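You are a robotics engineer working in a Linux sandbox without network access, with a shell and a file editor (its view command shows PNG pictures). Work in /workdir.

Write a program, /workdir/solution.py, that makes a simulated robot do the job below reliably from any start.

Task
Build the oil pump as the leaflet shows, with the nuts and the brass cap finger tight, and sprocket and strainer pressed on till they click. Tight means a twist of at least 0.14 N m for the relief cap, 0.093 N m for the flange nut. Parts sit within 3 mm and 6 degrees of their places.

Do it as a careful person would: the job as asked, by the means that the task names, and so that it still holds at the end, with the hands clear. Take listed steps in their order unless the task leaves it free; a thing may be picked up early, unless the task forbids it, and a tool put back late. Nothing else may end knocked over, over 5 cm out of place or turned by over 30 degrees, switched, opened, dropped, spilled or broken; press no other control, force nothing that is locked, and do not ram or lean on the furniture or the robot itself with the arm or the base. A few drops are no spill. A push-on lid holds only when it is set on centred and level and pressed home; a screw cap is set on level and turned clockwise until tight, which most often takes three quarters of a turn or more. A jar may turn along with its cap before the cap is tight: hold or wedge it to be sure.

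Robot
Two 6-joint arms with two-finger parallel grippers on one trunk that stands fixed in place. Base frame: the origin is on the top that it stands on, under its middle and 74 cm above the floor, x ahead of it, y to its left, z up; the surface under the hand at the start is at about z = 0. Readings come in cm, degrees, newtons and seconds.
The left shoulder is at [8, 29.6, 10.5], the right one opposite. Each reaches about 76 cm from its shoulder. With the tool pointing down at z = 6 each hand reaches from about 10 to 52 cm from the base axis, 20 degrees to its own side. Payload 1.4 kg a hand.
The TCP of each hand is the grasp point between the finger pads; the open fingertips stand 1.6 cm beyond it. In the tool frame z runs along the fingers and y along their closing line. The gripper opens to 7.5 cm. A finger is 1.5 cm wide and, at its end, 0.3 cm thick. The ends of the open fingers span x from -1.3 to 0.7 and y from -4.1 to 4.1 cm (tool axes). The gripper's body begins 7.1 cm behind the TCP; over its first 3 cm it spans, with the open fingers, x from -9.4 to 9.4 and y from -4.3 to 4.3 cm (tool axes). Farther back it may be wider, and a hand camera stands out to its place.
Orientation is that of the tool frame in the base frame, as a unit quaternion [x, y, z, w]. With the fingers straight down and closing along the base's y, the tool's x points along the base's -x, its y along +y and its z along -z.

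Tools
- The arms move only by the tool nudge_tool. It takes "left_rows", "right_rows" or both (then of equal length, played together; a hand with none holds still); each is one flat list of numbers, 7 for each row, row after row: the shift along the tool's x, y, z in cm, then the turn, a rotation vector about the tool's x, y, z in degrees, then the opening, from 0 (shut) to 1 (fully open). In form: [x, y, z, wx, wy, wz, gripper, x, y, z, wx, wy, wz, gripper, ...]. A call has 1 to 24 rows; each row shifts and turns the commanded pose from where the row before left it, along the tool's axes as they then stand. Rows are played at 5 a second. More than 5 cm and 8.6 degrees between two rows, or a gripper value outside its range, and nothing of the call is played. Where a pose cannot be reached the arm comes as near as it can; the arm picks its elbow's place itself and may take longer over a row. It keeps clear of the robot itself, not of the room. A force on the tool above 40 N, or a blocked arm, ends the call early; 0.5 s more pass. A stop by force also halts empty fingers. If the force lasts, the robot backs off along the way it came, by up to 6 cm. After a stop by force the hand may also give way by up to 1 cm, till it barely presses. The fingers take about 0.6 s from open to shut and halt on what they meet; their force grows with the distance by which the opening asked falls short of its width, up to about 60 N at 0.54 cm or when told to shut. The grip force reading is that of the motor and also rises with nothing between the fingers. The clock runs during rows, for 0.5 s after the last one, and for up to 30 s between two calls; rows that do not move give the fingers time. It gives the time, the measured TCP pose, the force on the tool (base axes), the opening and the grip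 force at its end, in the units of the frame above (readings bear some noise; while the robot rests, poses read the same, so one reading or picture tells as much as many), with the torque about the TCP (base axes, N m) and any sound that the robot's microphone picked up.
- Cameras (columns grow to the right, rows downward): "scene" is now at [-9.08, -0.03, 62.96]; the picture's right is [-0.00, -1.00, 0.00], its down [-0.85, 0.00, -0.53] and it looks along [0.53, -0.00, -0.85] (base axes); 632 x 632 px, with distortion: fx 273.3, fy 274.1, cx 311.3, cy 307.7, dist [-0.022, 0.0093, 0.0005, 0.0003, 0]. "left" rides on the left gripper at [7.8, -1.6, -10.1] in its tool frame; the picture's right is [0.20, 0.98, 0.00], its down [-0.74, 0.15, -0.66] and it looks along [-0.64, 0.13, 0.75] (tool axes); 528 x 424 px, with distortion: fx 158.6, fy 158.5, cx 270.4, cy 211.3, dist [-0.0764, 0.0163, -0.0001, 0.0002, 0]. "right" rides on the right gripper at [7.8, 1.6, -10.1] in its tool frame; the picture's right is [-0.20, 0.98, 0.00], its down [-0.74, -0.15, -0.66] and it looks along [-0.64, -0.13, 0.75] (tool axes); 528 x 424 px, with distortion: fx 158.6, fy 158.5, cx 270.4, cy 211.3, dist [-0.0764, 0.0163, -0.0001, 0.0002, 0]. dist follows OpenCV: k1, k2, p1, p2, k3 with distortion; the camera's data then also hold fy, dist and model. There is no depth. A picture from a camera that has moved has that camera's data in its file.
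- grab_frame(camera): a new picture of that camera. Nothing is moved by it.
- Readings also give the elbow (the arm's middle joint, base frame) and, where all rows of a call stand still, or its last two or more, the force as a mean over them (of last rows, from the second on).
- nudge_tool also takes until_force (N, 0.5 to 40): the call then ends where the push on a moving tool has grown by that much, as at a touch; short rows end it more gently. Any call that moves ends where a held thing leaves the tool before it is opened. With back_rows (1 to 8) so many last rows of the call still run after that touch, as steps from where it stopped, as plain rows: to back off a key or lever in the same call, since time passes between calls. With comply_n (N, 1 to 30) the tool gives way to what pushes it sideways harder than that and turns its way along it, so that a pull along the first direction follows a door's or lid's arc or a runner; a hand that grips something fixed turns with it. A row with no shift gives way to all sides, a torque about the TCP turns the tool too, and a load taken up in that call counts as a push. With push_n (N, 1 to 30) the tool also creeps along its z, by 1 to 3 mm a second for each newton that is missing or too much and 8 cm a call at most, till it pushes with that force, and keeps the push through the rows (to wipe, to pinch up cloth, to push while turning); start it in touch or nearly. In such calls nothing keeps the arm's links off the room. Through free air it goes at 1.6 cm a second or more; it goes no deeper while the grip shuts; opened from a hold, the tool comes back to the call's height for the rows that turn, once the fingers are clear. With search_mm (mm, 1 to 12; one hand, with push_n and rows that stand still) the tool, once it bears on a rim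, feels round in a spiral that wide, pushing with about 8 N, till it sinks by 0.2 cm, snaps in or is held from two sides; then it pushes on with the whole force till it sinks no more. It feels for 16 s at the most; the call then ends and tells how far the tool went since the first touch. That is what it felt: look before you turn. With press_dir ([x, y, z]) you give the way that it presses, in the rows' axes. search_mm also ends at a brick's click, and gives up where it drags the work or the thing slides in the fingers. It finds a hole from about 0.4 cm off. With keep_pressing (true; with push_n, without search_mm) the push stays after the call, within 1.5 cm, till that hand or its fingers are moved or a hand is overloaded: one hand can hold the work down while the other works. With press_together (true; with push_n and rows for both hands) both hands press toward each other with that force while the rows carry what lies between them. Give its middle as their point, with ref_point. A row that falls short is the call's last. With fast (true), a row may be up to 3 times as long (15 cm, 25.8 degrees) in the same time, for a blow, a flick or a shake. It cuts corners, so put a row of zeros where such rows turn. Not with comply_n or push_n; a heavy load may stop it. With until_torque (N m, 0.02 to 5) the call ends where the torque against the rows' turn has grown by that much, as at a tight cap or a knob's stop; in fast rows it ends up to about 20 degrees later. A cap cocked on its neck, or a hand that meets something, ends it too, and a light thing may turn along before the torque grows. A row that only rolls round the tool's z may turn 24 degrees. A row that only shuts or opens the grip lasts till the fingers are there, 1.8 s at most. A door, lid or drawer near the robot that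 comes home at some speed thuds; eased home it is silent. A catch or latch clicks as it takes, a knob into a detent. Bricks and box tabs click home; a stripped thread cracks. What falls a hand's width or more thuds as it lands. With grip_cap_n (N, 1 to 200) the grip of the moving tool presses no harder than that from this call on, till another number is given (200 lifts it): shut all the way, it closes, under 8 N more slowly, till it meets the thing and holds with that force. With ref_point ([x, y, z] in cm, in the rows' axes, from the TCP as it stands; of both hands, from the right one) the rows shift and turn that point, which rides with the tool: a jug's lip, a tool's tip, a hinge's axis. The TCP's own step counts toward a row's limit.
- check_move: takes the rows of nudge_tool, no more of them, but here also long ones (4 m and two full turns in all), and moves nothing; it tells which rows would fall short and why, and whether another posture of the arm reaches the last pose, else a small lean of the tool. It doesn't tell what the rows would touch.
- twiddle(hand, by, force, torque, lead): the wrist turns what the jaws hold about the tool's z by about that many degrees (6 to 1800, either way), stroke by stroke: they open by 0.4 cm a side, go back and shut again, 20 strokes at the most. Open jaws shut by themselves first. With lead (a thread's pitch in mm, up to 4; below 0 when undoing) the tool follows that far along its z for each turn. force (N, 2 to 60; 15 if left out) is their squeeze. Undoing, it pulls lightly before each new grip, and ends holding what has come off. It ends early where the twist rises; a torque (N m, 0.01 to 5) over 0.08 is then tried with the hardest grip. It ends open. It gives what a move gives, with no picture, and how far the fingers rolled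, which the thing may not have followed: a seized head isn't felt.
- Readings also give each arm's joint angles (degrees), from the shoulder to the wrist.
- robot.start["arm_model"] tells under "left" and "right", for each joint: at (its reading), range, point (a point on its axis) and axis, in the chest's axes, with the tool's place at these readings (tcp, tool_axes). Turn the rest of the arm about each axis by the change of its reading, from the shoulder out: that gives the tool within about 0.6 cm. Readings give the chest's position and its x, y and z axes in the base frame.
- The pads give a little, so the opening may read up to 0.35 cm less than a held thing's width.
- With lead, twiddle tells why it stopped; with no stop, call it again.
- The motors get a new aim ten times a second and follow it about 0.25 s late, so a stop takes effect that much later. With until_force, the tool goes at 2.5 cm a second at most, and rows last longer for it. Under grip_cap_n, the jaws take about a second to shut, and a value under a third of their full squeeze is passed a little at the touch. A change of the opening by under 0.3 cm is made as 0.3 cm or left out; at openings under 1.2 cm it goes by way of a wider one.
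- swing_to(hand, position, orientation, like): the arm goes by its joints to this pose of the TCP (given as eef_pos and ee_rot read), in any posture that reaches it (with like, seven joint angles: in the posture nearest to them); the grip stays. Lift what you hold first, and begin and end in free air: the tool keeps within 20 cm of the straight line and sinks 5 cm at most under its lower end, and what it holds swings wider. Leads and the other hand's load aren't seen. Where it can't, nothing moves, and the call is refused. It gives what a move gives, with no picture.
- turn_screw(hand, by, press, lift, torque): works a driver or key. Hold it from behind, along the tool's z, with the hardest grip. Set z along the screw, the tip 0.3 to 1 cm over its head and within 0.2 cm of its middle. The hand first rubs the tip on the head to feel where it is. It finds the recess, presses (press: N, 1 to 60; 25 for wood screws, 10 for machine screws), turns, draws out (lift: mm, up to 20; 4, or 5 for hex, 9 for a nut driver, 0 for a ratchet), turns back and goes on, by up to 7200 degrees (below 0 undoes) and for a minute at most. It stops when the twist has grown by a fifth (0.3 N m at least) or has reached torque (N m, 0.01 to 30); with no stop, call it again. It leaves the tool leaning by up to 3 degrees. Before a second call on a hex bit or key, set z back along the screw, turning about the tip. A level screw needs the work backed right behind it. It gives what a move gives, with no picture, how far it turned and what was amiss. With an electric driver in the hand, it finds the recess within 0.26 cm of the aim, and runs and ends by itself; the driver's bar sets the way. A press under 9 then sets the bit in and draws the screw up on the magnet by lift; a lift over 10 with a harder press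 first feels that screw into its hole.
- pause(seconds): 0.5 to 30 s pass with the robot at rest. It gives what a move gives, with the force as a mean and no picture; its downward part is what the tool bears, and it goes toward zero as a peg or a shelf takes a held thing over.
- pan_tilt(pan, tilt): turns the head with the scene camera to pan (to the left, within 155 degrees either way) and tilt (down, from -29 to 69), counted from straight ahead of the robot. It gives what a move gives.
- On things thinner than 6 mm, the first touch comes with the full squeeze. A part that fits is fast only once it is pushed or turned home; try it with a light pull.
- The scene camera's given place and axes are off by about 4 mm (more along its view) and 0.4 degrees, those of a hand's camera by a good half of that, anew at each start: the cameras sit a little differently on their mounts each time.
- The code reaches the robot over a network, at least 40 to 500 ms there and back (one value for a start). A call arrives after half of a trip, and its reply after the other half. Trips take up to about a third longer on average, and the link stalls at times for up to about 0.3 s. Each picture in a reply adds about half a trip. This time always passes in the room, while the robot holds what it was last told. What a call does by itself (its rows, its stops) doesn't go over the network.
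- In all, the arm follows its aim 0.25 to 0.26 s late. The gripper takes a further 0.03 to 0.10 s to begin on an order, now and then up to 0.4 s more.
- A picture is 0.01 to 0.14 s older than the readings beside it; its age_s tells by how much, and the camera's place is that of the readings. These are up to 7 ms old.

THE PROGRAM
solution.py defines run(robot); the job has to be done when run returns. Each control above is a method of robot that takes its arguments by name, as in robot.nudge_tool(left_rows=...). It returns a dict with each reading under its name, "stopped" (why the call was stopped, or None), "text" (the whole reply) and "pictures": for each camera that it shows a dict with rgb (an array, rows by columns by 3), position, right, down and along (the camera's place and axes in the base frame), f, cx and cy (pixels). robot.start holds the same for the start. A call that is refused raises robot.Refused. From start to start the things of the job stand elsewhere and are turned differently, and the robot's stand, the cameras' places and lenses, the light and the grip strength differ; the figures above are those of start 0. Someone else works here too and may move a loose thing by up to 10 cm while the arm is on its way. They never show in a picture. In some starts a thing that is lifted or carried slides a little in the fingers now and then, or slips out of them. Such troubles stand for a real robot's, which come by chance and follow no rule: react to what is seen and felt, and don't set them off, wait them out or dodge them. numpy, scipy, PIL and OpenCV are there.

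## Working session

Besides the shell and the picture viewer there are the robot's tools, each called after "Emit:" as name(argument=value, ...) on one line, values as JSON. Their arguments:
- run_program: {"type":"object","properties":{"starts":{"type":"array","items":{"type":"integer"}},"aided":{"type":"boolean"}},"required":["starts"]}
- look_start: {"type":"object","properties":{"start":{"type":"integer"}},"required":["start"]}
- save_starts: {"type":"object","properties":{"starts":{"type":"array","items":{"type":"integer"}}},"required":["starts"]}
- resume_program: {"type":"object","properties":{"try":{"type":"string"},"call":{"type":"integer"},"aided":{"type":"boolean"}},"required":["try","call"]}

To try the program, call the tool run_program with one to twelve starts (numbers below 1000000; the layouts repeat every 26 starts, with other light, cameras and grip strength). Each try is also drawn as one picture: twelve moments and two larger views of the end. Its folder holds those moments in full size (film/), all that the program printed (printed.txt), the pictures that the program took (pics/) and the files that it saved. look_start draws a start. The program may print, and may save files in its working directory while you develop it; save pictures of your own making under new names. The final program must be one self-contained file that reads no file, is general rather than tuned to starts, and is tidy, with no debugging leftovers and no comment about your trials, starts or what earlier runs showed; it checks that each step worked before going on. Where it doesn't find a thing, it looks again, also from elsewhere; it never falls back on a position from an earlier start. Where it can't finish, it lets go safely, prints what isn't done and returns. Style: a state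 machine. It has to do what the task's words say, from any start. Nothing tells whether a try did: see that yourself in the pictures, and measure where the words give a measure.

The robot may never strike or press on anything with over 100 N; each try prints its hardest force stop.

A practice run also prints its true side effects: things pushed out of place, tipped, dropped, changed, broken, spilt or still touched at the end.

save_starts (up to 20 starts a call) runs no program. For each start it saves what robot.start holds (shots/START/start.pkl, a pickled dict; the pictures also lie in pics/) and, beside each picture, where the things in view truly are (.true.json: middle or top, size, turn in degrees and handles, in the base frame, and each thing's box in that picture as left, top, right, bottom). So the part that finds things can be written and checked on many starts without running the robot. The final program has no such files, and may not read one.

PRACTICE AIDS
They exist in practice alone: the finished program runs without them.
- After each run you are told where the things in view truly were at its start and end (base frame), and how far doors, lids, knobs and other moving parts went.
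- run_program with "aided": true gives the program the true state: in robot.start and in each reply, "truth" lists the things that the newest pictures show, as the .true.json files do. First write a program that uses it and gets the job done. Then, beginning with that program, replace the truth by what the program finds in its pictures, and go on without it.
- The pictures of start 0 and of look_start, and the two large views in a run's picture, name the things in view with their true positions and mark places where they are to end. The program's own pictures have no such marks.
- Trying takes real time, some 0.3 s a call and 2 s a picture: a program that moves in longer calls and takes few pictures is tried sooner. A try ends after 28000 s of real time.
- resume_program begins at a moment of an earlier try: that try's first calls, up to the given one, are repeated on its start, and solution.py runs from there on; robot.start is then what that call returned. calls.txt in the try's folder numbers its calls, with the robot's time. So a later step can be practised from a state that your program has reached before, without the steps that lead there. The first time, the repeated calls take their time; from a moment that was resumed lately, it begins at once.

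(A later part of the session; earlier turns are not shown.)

View /workdir/tmp/a.png

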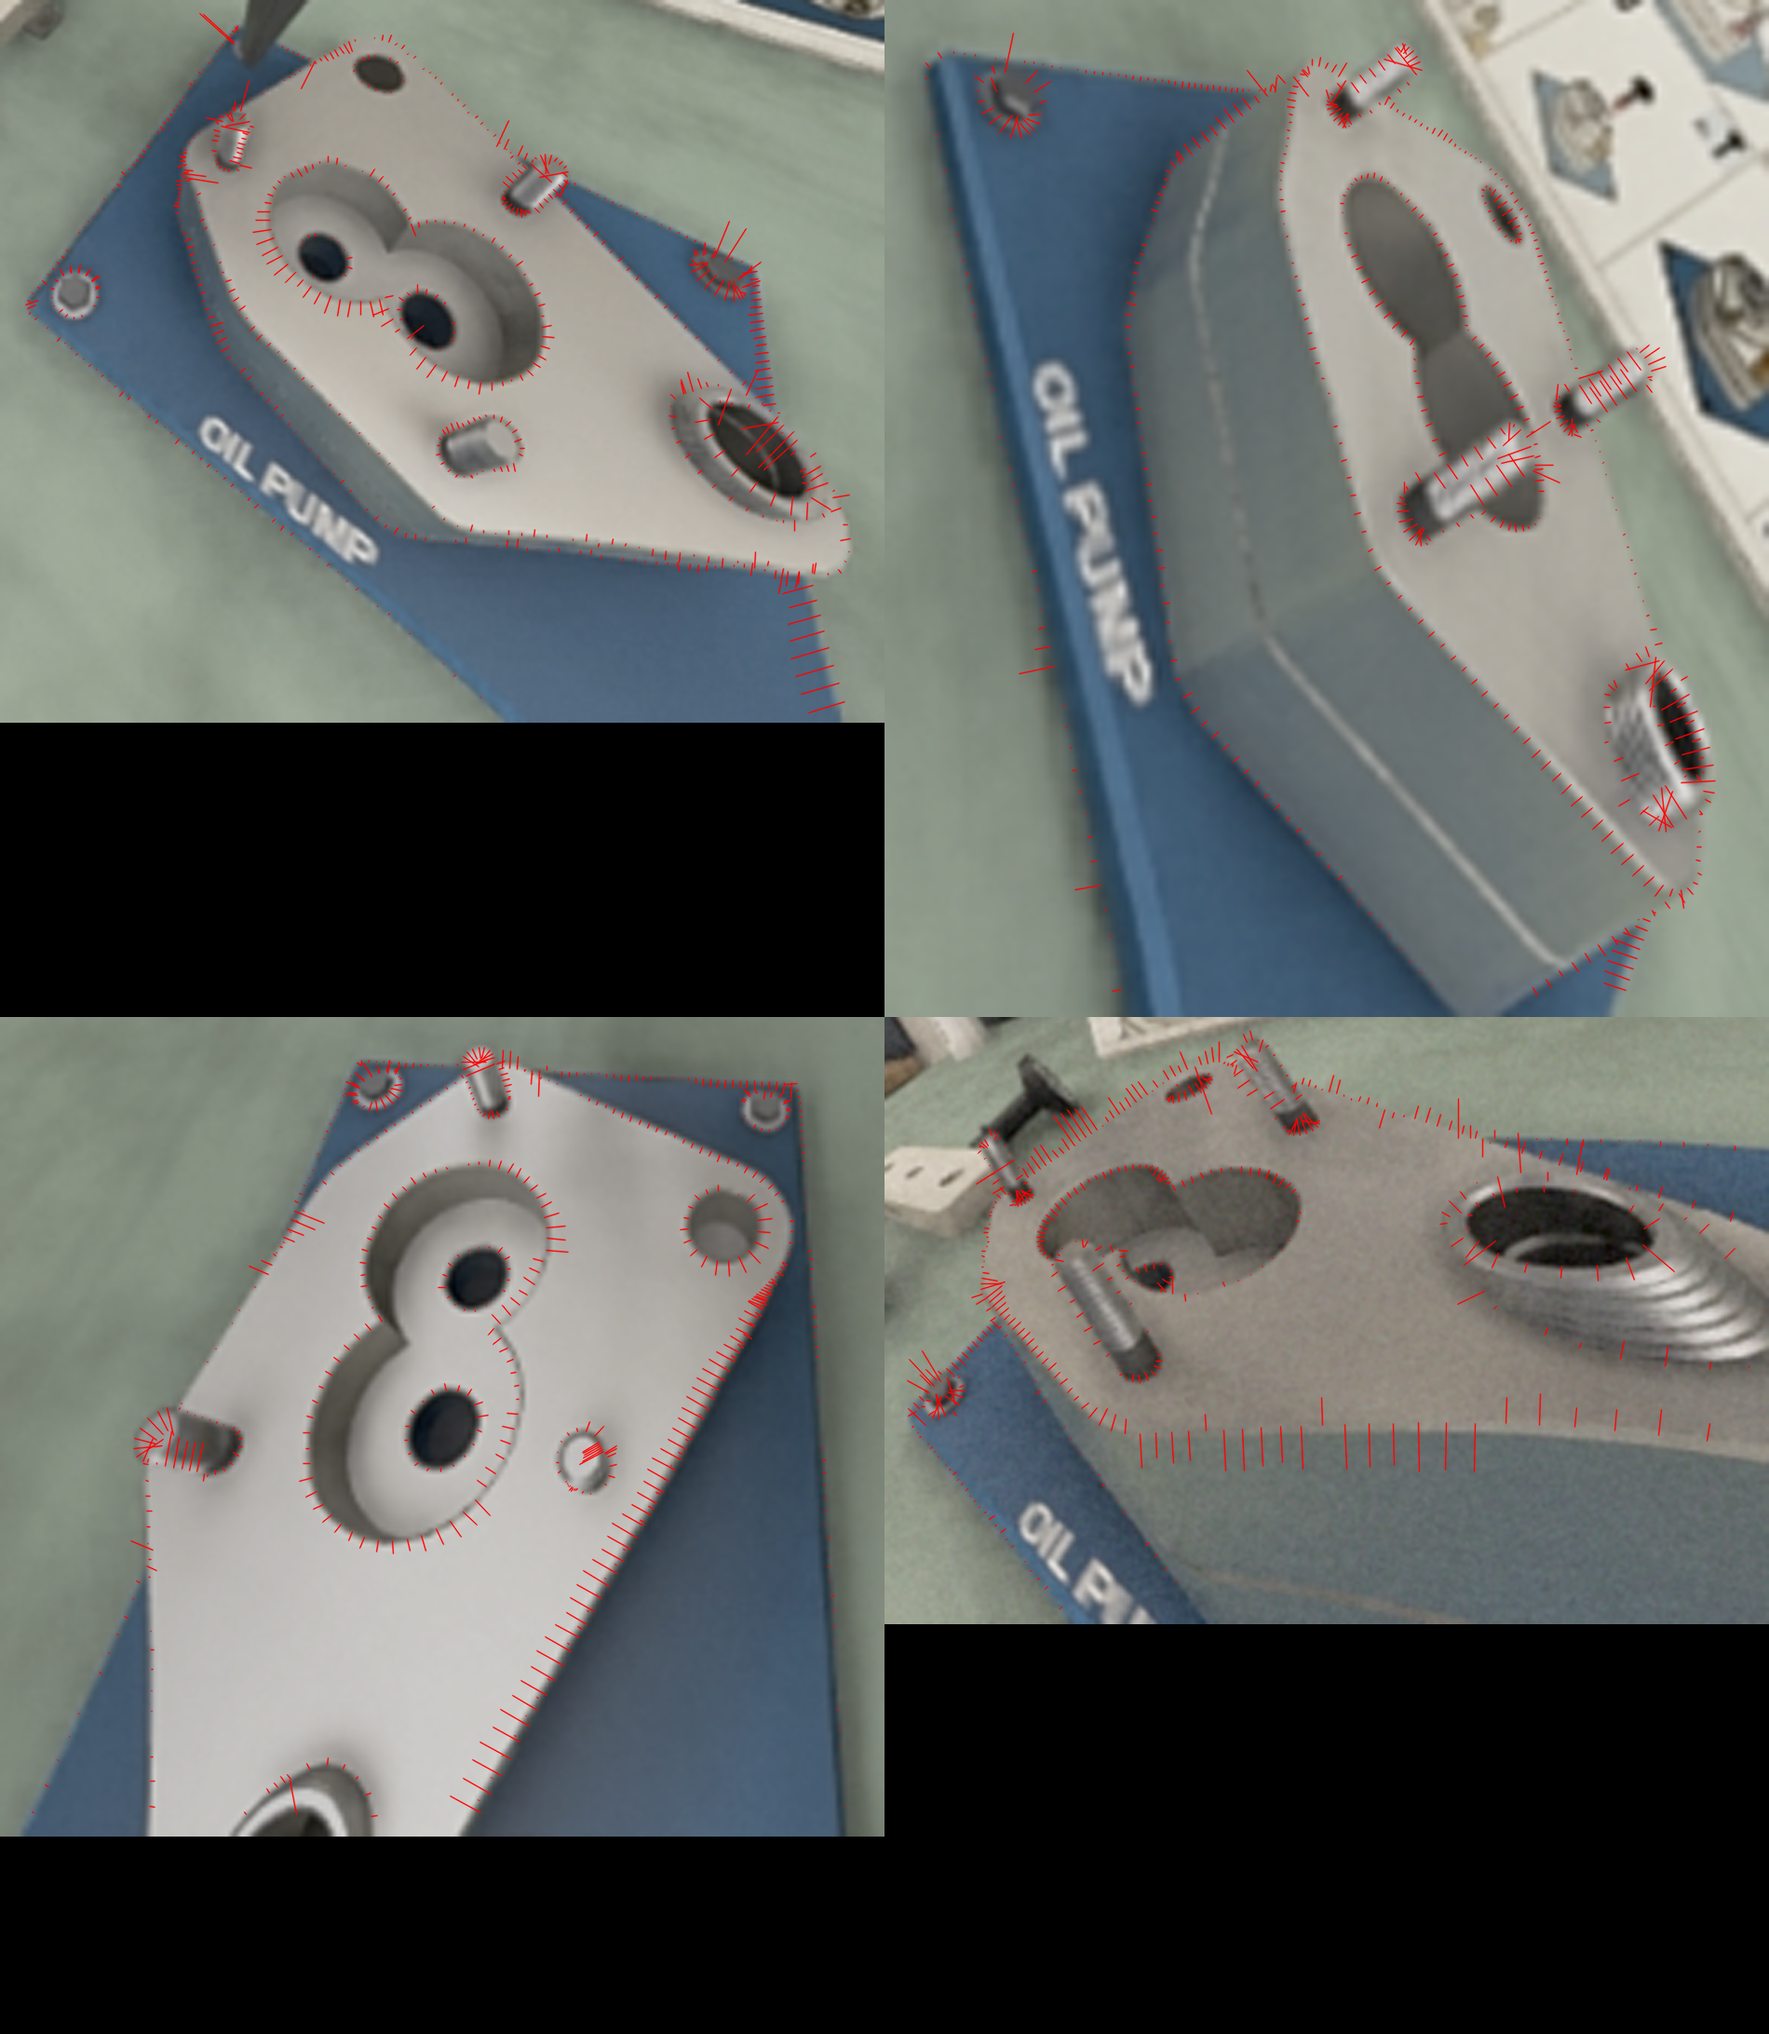

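```bash
cd /workdir && ls && wc -l src/* dev/* lib.py tools.py && cat src/p1_geom.py src/p2_solid.py
```

```text
dev
lib.py
mk.sh
pics
runs
shots
solution.py
src
start0
tmp
tools.py
   66 src/explore_base.py
  116 src/p1_geom.py
  156 src/p2_solid.py
  161 src/p3_models.py
  212 src/p4_view.py
   30 src/p5_find.py
   79 src/x_survey.py
   27 dev/ba.py
   19 dev/ba2.py
   27 dev/cal1.py
   32 dev/cal2.py
   59 dev/cal3.py
   32 dev/cal4.py
   36 dev/err.py
   32 dev/fing.py
   35 dev/parts.py
   18 dev/rec.py
   54 dev/x_cal.py
   81 lib.py
   32 tools.py
 1304 total
import itertools
import math
from dataclasses import dataclass, field
from functools import cached_property, lru_cache

import cv2
import numpy as np
from scipy import ndimage
from scipy.spatial import ConvexHull
from scipy.spatial.transform import Rotation


# ---------------------------------------------------------------------------
# Poses: 4 x 4 matrices, in centimetres and degrees
# ---------------------------------------------------------------------------

UP = np.array([0.0, 0.0, 1.0])


def shift(x, y=None, z=None):
    offset = np.asarray(x, float) if y is None else np.stack(np.broadcast_arrays(x, y, z), -1)
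    pose = np.tile(np.eye(4), offset.shape[:-1] + (1, 1))
    pose[..., :3, 3] = offset
    return pose


def turn(vector):
    """The pose that turns by a rotation vector."""
    pose = np.eye(4)
    pose[:3, :3] = cv2.Rodrigues(np.radians(np.asarray(vector, float)))[0]
    return pose


def turn_round(axis, angle):
    a, b = (axis + 1) % 3, (axis + 2) % 3
    pose = np.tile(np.eye(4), np.shape(angle) + (1, 1))
    pose[..., a, a] = pose[..., b, b] = np.cos(np.radians(angle))
    pose[..., b, a] = np.sin(np.radians(angle))
    pose[..., a, b] = -pose[..., b, a]
    return pose


def turn_x(angle):
    return turn_round(0, angle)


def turn_y(angle):
    return turn_round(1, angle)


def turn_z(angle):
    return turn_round(2, angle)


def turn_of(pose):
    """The rotation vector of a pose."""
    return Rotation.from_matrix(pose[..., :3, :3]).as_rotvec(degrees=True)


def turn_about(point, vector):
    return shift(point) @ turn(vector) @ shift(-np.asarray(point))


def inverse(pose):
    back = pose.copy()
    back[..., :3, :3] = np.swapaxes(pose[..., :3, :3], -1, -2)
    back[..., :3, 3:] = -back[..., :3, :3] @ pose[..., :3, 3:]
    return back


def apply(pose, points):
    """Carries a point or a row of points along with a pose, or with each of many."""
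    points = np.asarray(points, float)
    offset = pose[..., :3, 3] if points.ndim == 1 else pose[..., None, :3, 3]
    return points @ np.swapaxes(pose[..., :3, :3], -1, -2) + offset


def difference(a, b):
    """The shift and the turn, in the outer frame's axes, that take pose a to pose b."""
    return np.r_[b[:3, 3] - a[:3, 3], turn_of(b @ inverse(a))]


def moved(pose, step):
    return shift(step[:3]) @ turn_about(pose[:3, 3], step[3:]) @ pose


def length(vector):
    return float(np.linalg.norm(vector))


def unit(vectors):
    vectors = np.asarray(vectors, float)
    return vectors / (np.linalg.norm(vectors, axis=-1, keepdims=True) + 1e-12)


def wrap(angle, period=360.0):
    return (angle + period / 2) % period - period / 2


def bearing(vector):
    return math.degrees(math.atan2(vector[1], vector[0]))


def turn_between(a, b):
    """The shortest rotation vector that takes direction a to direction b."""
    axis = np.cross(a, b)
    return unit(axis) * math.degrees(math.atan2(length(axis), np.dot(a, b)))


def tilt_of(pose):
    return np.degrees(np.arccos(np.clip(pose[..., 2, 2], -1, 1)))


def combinations(*axes):
    """Each combination of the axes' values, as one flat array for each axis."""
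    return [column.ravel() for column in np.meshgrid(*axes, indexing="ij")]
# ---------------------------------------------------------------------------
# Shapes: stacks of prisms and cones that know their own edges
# ---------------------------------------------------------------------------

def circle(radius, x=0.0, y=0.0, corners=36):
    angles = np.arange(corners) * 2 * np.pi / corners
    return np.c_[x + radius * np.cos(angles), y + radius * np.sin(angles)]


def rectangle(width, depth, x=0.0, y=0.0):
    return np.array([(-1, -1), (1, -1), (1, 1), (-1, 1)]) * (width / 2, depth / 2) + (x, y)


def hull(*outlines):
    points = np.vstack(outlines)
    return points[ConvexHull(points).vertices]


def toothed(teeth, flank):
    """The outline of a wheel; flank lists (radius, half width) from a tooth's root to its tip."""
    tooth = [(r, -w, 0) for r, w in flank] + [(r, w, 0) for r, w in flank[::-1]]
    return np.vstack([apply(turn_z(360 * k / teeth), tooth)[:, :2] for k in range(teeth)])


HIDDEN, FAINT, CLEAR = range(3)


@dataclass
class Layer:
    """An outline drawn from height low to high; a convex one may end there in another outline, head.

    shows tells how well the lower rim, the upper rim and the corners between them can be seen:
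    a faint edge counts only where it borders on the background.
    """
    outline: np.ndarray
    low: float
    high: float
    head: np.ndarray = None
    hole: bool = False
    shows: tuple = (CLEAR, CLEAR, CLEAR)

    def rings(self):
        head = self.outline if self.head is None else self.head
        return [np.c_[ring, np.full(len(ring), z)] for ring, z in ((self.outline, self.low), (head, self.high))]

    def walls(self):
        foot, head = self.rings()
        return unit(np.cross(np.roll(foot, -1, 0) - foot, head - foot))


def bore(outline, low, high):
    return Layer(outline, low, high, hole=True, shows=(CLEAR if low == 0 else HIDDEN, CLEAR, HIDDEN))


def turned(profile, x=0.0, y=0.0):
    """The layers of a round piece, from its profile as (height, radius) pairs."""
    return [Layer(circle(r0, x, y), z0, z1, None if r0 == r1 else circle(r1, x, y), shows=(FAINT, FAINT, FAINT))
            for (z0, r0), (z1, r1) in zip(profile, profile[1:]) if z1 > z0]


class Solid:
    CELL = 0.04
    CREASE = math.cos(math.radians(40))

    def __init__(self, layers, spacing=0.15):
        corners = np.vstack([ring for layer in layers if not layer.hole for ring in layer.rings()])
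        self.corners = corners[ConvexHull(corners).vertices]
        self.least, self.most = corners.min(0), corners.max(0)
        self.height = self.most[2]
        self.radius = np.hypot(corners[:, 0], corners[:, 1]).max()
        self.layers = [(layer, self._inside_test(layer)) for layer in layers]
        samples = [edge for layer in layers for edge in self._edges(layer, spacing)]
        points, along, first, second, shows = (np.concatenate(column) for column in zip(*samples))
        around = [self.contains(points + 0.08 * (a * unit(first + second) + b * unit(first - second)))
                  for a, b in ((1, 0), (-1, 0), (0, 1), (0, -1))]
        sharp = np.sum(first * second, 1) < self.CREASE
        real = (~around[0] & around[1]) & (shows != HIDDEN) & ~(sharp & (around[2] != around[3]))
        self.points, self.along, self.clear = points[real], along[real], (sharp & (shows == CLEAR))[real]
        self.faces = first[real], second[real]

    def _inside_test(self, layer):
        if layer.head is not None:
            walls = layer.walls()
            offsets = np.sum(walls * layer.rings()[0], 1)
            return lambda points: np.all(points @ walls.T < offsets, 1)
        size = np.ceil((self.most - self.least)[:2] / self.CELL).astype(int) + 2
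        corners = np.round((layer.outline - self.least[:2]) / self.CELL * 16).astype(np.int32)
        mask = cv2.fillPoly(np.zeros(size[::-1], np.uint8), [corners], 1, shift=4).T > 0
        return lambda points: mask[tuple(np.round((points[:, :2] - self.least[:2]) / self.CELL).astype(int).T)]

    @staticmethod
    def _edges(layer, spacing):
        """Yields points on edges, with the edge's direction, its two faces' normals and how it shows."""
        foot, head = layer.rings()
        walls = layer.walls() * (-1 if layer.hole else 1)
        for shows, ring, normal in zip(layer.shows, (foot, head), (-UP, UP)):
            sides = np.roll(ring, -1, 0) - ring
            ends = np.r_[0, np.cumsum(np.linalg.norm(sides, axis=1))]
            number = max(16, int(ends[-1] / spacing))
            marks = (np.arange(number) + 0.5) * ends[-1] / number
            side = np.searchsorted(ends, marks) - 1
            along = unit(sides[side])
            for sign in (1, -1):
                yield (ring[side] + along * (marks - ends[side])[:, None], along, walls[side],
                       np.tile(sign * normal, (number, 1)), np.full(number, shows))
        number = int(np.linalg.norm(head - foot, axis=1).max() / spacing)
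        for k in range(number):
            yield (foot + (head - foot) * (k + 0.5) / number, unit(head - foot), walls, np.roll(walls, 1, 0),
                   np.full(len(foot), layer.shows[2]))

    def contains(self, points):
        result = np.zeros(points.shape[:-1], bool)
        near = np.all((points > self.least) & (points < self.most), axis=-1)
        points = points[near]
        inside = np.zeros(len(points), bool)
        for layer, test in self.layers:
            level = np.flatnonzero((points[:, 2] >= layer.low) & (points[:, 2] < layer.high))
            inside[level[test(points[level])]] = not layer.hole
        result[near] = inside
        return result

    def hides(self, points, eye):
        """Which of the points the solid hides from the eye (all in the solid's frame)."""
        rays = eye - points
        reach = np.linalg.norm(rays, axis=1)
        rays = rays / reach[:, None] + 1e-9
        a, b = (self.least - points) / rays, (self.most - points) / rays
        enter = np.maximum(np.minimum(a, b).max(1), 0.1)
        leave = np.minimum(np.maximum(a, b).min(1), reach)
        crossing = np.flatnonzero(leave > enter)
        steps = enter[crossing, None] + (leave - enter)[crossing, None] * np.linspace(0.02, 1, 36) ** 1.5
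        hidden = np.zeros(len(points), bool)
        hidden[crossing] = self.contains(points[crossing, None] + steps[..., None] * rays[crossing, None]).any(1)
        return hidden

    def edges_seen_from(self, eye):
        first, second = (np.sum(face * (eye - self.points), 1) > 0 for face in self.faces)
        index = np.flatnonzero((first != second) | (self.clear & first))
        lifted = self.points[index] + 0.07 * unit(self.faces[0][index] + self.faces[1][index])
        return index[~self.hides(lifted, eye)]

    @cached_property
    def _distance_field(self):
        cell = max(0.08, (self.most - self.least).max() / 100)
        origin = self.least - 1.5 + cell / 2
        axes = [np.arange(low, high + 1.5, cell) for low, high in zip(origin, self.most)]
        outside = ~self.contains(np.stack(np.meshgrid(*axes, indexing="ij"), -1))
        return origin, cell, (ndimage.distance_transform_edt(outside) - 0.5) * cell

    def distance(self, points):
        """How far points in the solid's frame are from it, at the least."""
        origin, cell, distances = self._distance_field
        cells = (points - origin) / cell
        nearest = np.clip(cells, 0, np.array(distances.shape) - 1)
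        within = distances[tuple(np.moveaxis(np.round(nearest).astype(int), -1, 0))]
        return np.sign(within) * np.hypot(within, np.linalg.norm(cells - nearest, axis=-1) * cell)
```

```bash
cd /workdir && cat src/p3_models.py
```

```text
# ---------------------------------------------------------------------------
# The pump. Its frame lies on the bench under the middle between the gears, with
# x toward the relief valve; each part's frame lies at its foot, on its axis.
# ---------------------------------------------------------------------------

SHAFTS = ((-1.6, 0.0), (1.6, 0.0))
STUDS = ((-5.2, 0.0), (2.4, 3.5), (2.4, -3.5))
VALVE = (7.2, 0.0)
PORT = (-2.4, 6.0)
PLATE_SIZE, PLATE_MIDDLE = (19.47, 14.87), (1.0, 1.3)
PLATE_TOP, POCKET_FLOOR, BODY_TOP, VALVE_TOP, STUD_TOP = 0.71, 2.48, 4.68, 5.47, 6.85
COVER_PLATE = 0.8

BODY = Solid([
    Layer(rectangle(*PLATE_SIZE, *PLATE_MIDDLE), 0, PLATE_TOP, shows=(FAINT, FAINT, FAINT)),
    *(Layer(circle(0.71, PLATE_MIDDLE[0] + x, PLATE_MIDDLE[1] + y), PLATE_TOP, PLATE_TOP + 0.12,
            shows=(CLEAR, FAINT, HIDDEN)) for x in (-8.6, 8.6) for y in (-6.28, 6.28)),
    Layer(hull(*(circle(1.27, *stud) for stud in STUDS), circle(1.5, -2.43, -2.2),
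               circle(1.65, *VALVE), circle(1.6, *PORT)), PLATE_TOP, BODY_TOP),
    Layer(circle(1.0, *VALVE), BODY_TOP, VALVE_TOP, shows=(CLEAR, FAINT, FAINT)),
    *(Layer(circle(0.38, *stud), BODY_TOP, STUD_TOP, shows=(CLEAR, FAINT, FAINT)) for stud in STUDS),
    *(bore(circle(1.985, *shaft), POCKET_FLOOR, BODY_TOP) for shaft in SHAFTS),
    *(bore(circle(0.74, *shaft), PLATE_TOP, POCKET_FLOOR) for shaft in SHAFTS),
    bore(circle(0.71, *VALVE), 1.0, VALVE_TOP),
    bore(circle(0.82, *PORT), 1.0, BODY_TOP)], 0.25)

GEAR_WHEEL = Layer(toothed(10, ((1.22, 0.225), (1.55, 0.19), (1.9, 0.07))), 1.2, 3.35, shows=(FAINT, CLEAR, FAINT))
GEAR_FOOT = turned(((0, 0.58), (0.12, 0.7), (1.2, 0.7)))
LONG_GEAR = Solid([*GEAR_FOOT, GEAR_WHEEL,
                   *turned(((3.35, 0.7), (5.6, 0.7), (5.72, 0.58), (5.72, 0.5), (7.28, 0.5), (7.4, 0.38)))])
SHORT_GEAR = Solid([*GEAR_FOOT, GEAR_WHEEL, *turned(((3.35, 0.7), (4.68, 0.7), (4.8, 0.58)))])
COVER = Solid([
    Layer(hull(*(circle(1.07, *stud) for stud in STUDS), *(circle(2.55, *shaft) for shaft in SHAFTS)), 0, COVER_PLATE),
    Layer(hull(*(circle(1.16, *shaft) for shaft in SHAFTS)), COVER_PLATE, 2.2, shows=(FAINT, CLEAR, FAINT)),
    *(bore(circle(0.48, *stud), 0, COVER_PLATE) for stud in STUDS),
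    *(bore(circle(0.755, *shaft), 0, 2.2) for shaft in SHAFTS)], 0.2)
NUT = Solid([*turned(((0, 0.85), (0.15, 0.85), (0.3, 0.72))),
             Layer(circle(0.745, corners=6), 0.3, 1.1, shows=(CLEAR, CLEAR, FAINT)), bore(circle(0.425), 0, 1.1)], 0.1)
PISTON = Solid([Layer(circle(0.68), 0, 2.15), *turned(((2.15, 0.3), (4.2, 0.3)))], 0.1)
SPRING = Solid([*turned(((0, 0.6), (2.6, 0.6))), bore(circle(0.415), 0.01, 2.6)], 0.1)
CAP = Solid([Layer(circle(1.5, corners=6), 0, 2.8),
             Layer(circle(1.5, corners=6), 2.8, 2.9, circle(1.39, corners=6), shows=(FAINT, FAINT, FAINT)),
             bore(circle(1.03), 0, 2.4)])
SPROCKET = Solid([Layer(toothed(21, ((2.33, 0.24), (2.7, 0.04))), 0, 0.32, shows=(FAINT, CLEAR, HIDDEN)),
                  Layer(circle(1.0), 0.32, 1.4), bore(circle(0.53), 0, 1.4)])
STRAINER = Solid(turned(((0, 0.68), (0.12, 0.8), (1.4, 0.8), (1.4, 1.07), (1.65, 1.07), (1.65, 0.8), (5.5, 0.8),
                         (6.5, 2.4), (7.4, 2.4))))

LARGE_RACK = Solid([Layer(rectangle(17.0, 5.66), 0, 1.6, shows=(FAINT, CLEAR, FAINT)),
                    Layer(rectangle(20.6, 2.4), 0, 0.3, shows=(HIDDEN, HIDDEN, HIDDEN)),
                    *(bore(circle(0.75, x), 0.3, 1.6) for x in (-5.7, 0, 5.7))], 0.3)
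SMALL_RACK = Solid([Layer(rectangle(11.0, 4.0), 0, 1.3, shows=(FAINT, CLEAR, FAINT)),
                    Layer(rectangle(14.6, 2.4), 0, 0.3, shows=(HIDDEN, HIDDEN, HIDDEN)),
                    *(bore(circle(0.7, x), 0.3, 1.3) for x in (-2.7, 2.7))], 0.3)
LEAFLET = Solid([Layer(rectangle(42, 19.3), 0, 26.5, rectangle(42, 0.3, 0, 3.5), shows=(FAINT, CLEAR, CLEAR))], 0.6)


# ---------------------------------------------------------------------------
# The arms' build
# ---------------------------------------------------------------------------

SIDE = {"right": 1, "left": -1}
JOINT_AXES = (2, 1, 1, 1, 0, 2)
JOINT_LEAST = np.array([-148.0, -88, 2, -88, 2, -118])
JOINT_MOST = np.array([173.0, 118, 175, 88, 178, 118])
SHOULDER_OUT, UPPER_ARM, FOREARM, ELBOW_KINK, WRIST = 2.0, 26.4, 25.22, 13.76, 7.4
WRIST_TO_TOOL = np.array([4.4, 0.0, 16.63])
FULL_OPENING = 7.5
POINTING_DOWN = turn_y(180)
# Cross-sections of a finger in the tool frame: z, back and front in x, inner and outer face in y.
FINGER = ((-4.81, -5.87, 0.65, 0.286, 2.244), (-1.25, -3.02, 0.65, 0.11, 0.761),
          (1.27, -0.60, 0.65, -0.013, 0.311), (1.374, -0.16, 0.50, -0.018, 0.15))


@lru_cache(maxsize=64)
def fingers(opening):
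    layers = []
    for side in (-1, 1):
        rings = [rectangle(front - back, outer - inner, (front + back) / 2, side * (opening + inner + outer) / 2)
                 for _, back, front, inner, outer in FINGER]
        layers += [Layer(rings[k], FINGER[k][0], FINGER[k + 1][0], rings[k + 1],
                         shows=(HIDDEN, FAINT if k == 2 else HIDDEN, FAINT)) for k in range(3)]
    return Solid(layers)


def arm_root(side):
    return np.array([6.0, -30.0 * side, 10.5])


def camera_mount(side):
    """Where a hand's camera is meant to sit in the tool frame."""
    right, along = unit((-0.203 * side, 0.979, 0)), unit((-0.643, -0.1333 * side, 0.7543))
    mount = shift(7.8, 1.6 * side, -10.1)
    mount[:3, :3] = Rotation.from_matrix(np.c_[right, np.cross(along, right), along]).as_matrix()
    return mount


def link_frames(side, joints):
    """The frames of the six links, each with its origin in its joint, and then the tool's."""
    q = np.moveaxis(np.asarray(joints, float), -1, 0)
    steps = (shift(arm_root(side)) @ turn_z(side * q[0]),
             shift(SHOULDER_OUT, 0, 0) @ turn_y(q[1]),
             shift(0, 0, UPPER_ARM) @ turn_y(q[2] - ELBOW_KINK),
             shift(0, 0, FOREARM) @ turn_y(q[3] + ELBOW_KINK),
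             shift(0, 0, WRIST) @ turn_x(side * (q[4] - 90)),
             turn_z(side * q[5]),
             shift(WRIST_TO_TOOL))
    return list(itertools.accumulate(steps, np.matmul))


def joints_for(side, tool):
    """The joint angles for a tool pose, or for each of many; NaN where the arm is too short."""
    x, y, z = np.moveaxis(apply(tool, -WRIST_TO_TOOL) - arm_root(side), -1, 0)
    swing = np.arctan2(y, x)
    hand = turn_z(-np.degrees(swing)) @ tool
    pitch = np.arctan2(hand[..., 0, 2], hand[..., 2, 2]) % (2 * np.pi)
    out, up = np.hypot(x, y) - SHOULDER_OUT - WRIST * np.sin(pitch), z - WRIST * np.cos(pitch)
    cosine = (out ** 2 + up ** 2 - UPPER_ARM ** 2 - FOREARM ** 2) / (2 * UPPER_ARM * FOREARM)
    bend = np.arccos(np.where(np.abs(cosine) < 1, cosine, np.nan))
    shoulder = np.arctan2(out, up) - np.arctan2(FOREARM * np.sin(bend), UPPER_ARM + FOREARM * cosine)
    elbow = bend + np.radians(ELBOW_KINK)
    yaw = np.pi / 2 - side * np.arcsin(np.clip(hand[..., 1, 2], -1, 1))
    roll = np.arctan2(hand[..., 1, 0], hand[..., 1, 1])
    return np.degrees(np.stack([side * swing, shoulder, elbow, pitch - shoulder - elbow, yaw, side * roll], -1))


def balls_along(start, end, radius, number):
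    return np.c_[np.linspace(start, end, number), np.full(number, radius)]


@lru_cache(maxsize=64)
def finger_balls(opening):
    """Balls (x, y, z, radius) that cover the fingers, in the tool frame."""
    balls = []
    for z, number in ((1.33, 3), (0.8, 4), (0.1, 4), (-0.7, 5), (-1.6, 5), (-2.7, 4), (-3.9, 4)):
        back, front, inner, outer = (np.interp(z, *np.array(FINGER).T[[0, k]]) for k in (1, 2, 3, 4))
        radius = max((outer - inner) / 2, 0.17)
        for y in np.array([-1, 1]) * (opening / 2 + inner + radius):
            balls.append(balls_along((back + radius, y, z), (front - radius, y, z), radius, number))
    return np.vstack(balls)


@lru_cache(maxsize=64)
def hand_balls(side, opening):
    """Balls that cover the gripper's body and the camera, in the tool frame."""
    slides = [balls_along((-9.0, y, -5.7), (-0.4, y, -5.7), 1.3, 6) for y in (-opening / 2 - 1.2, opening / 2 + 1.2)]
    housing = [balls_along((-8.4, y, -7.8), (-0.9, y, -7.8), 2.0, 4) for y in (-2.8, 0, 2.8)]
    camera = camera_mount(side)[:3, 3]
    return np.vstack([*slides, *housing, balls_along((-4.4, 0, -11), (-4.4, 0, -18), 3.8, 3), [(-8, 0, -10.5, 2.5)],
                      balls_along((0, 0, -14), camera, 1.2, 5), [(*(camera + (0.4, 0, -0.5)), 2.0)]])


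def arm_balls(side, joints, opening):
    """The centres and radii of balls that cover an arm from its upper arm to the roots of its fingers."""
    frames = link_frames(side, joints)
    links = ((frames[1], balls_along((0, 0, 8), (0, 0, UPPER_ARM), 5.0, 4)),
             (frames[2] @ turn_y(ELBOW_KINK), balls_along((-6, 0, 0), (-6, 0, 24.5), 4.2, 6)),
             (frames[3], balls_along((0, 0, WRIST), (-7, 0, WRIST), 4.0, 3)),
             (frames[6], hand_balls(side, round(opening, 1))))
    return (np.concatenate([apply(frame, balls[:, :3]) for frame, balls in links], -2),
            np.concatenate([balls[:, 3] for _, balls in links]))
```

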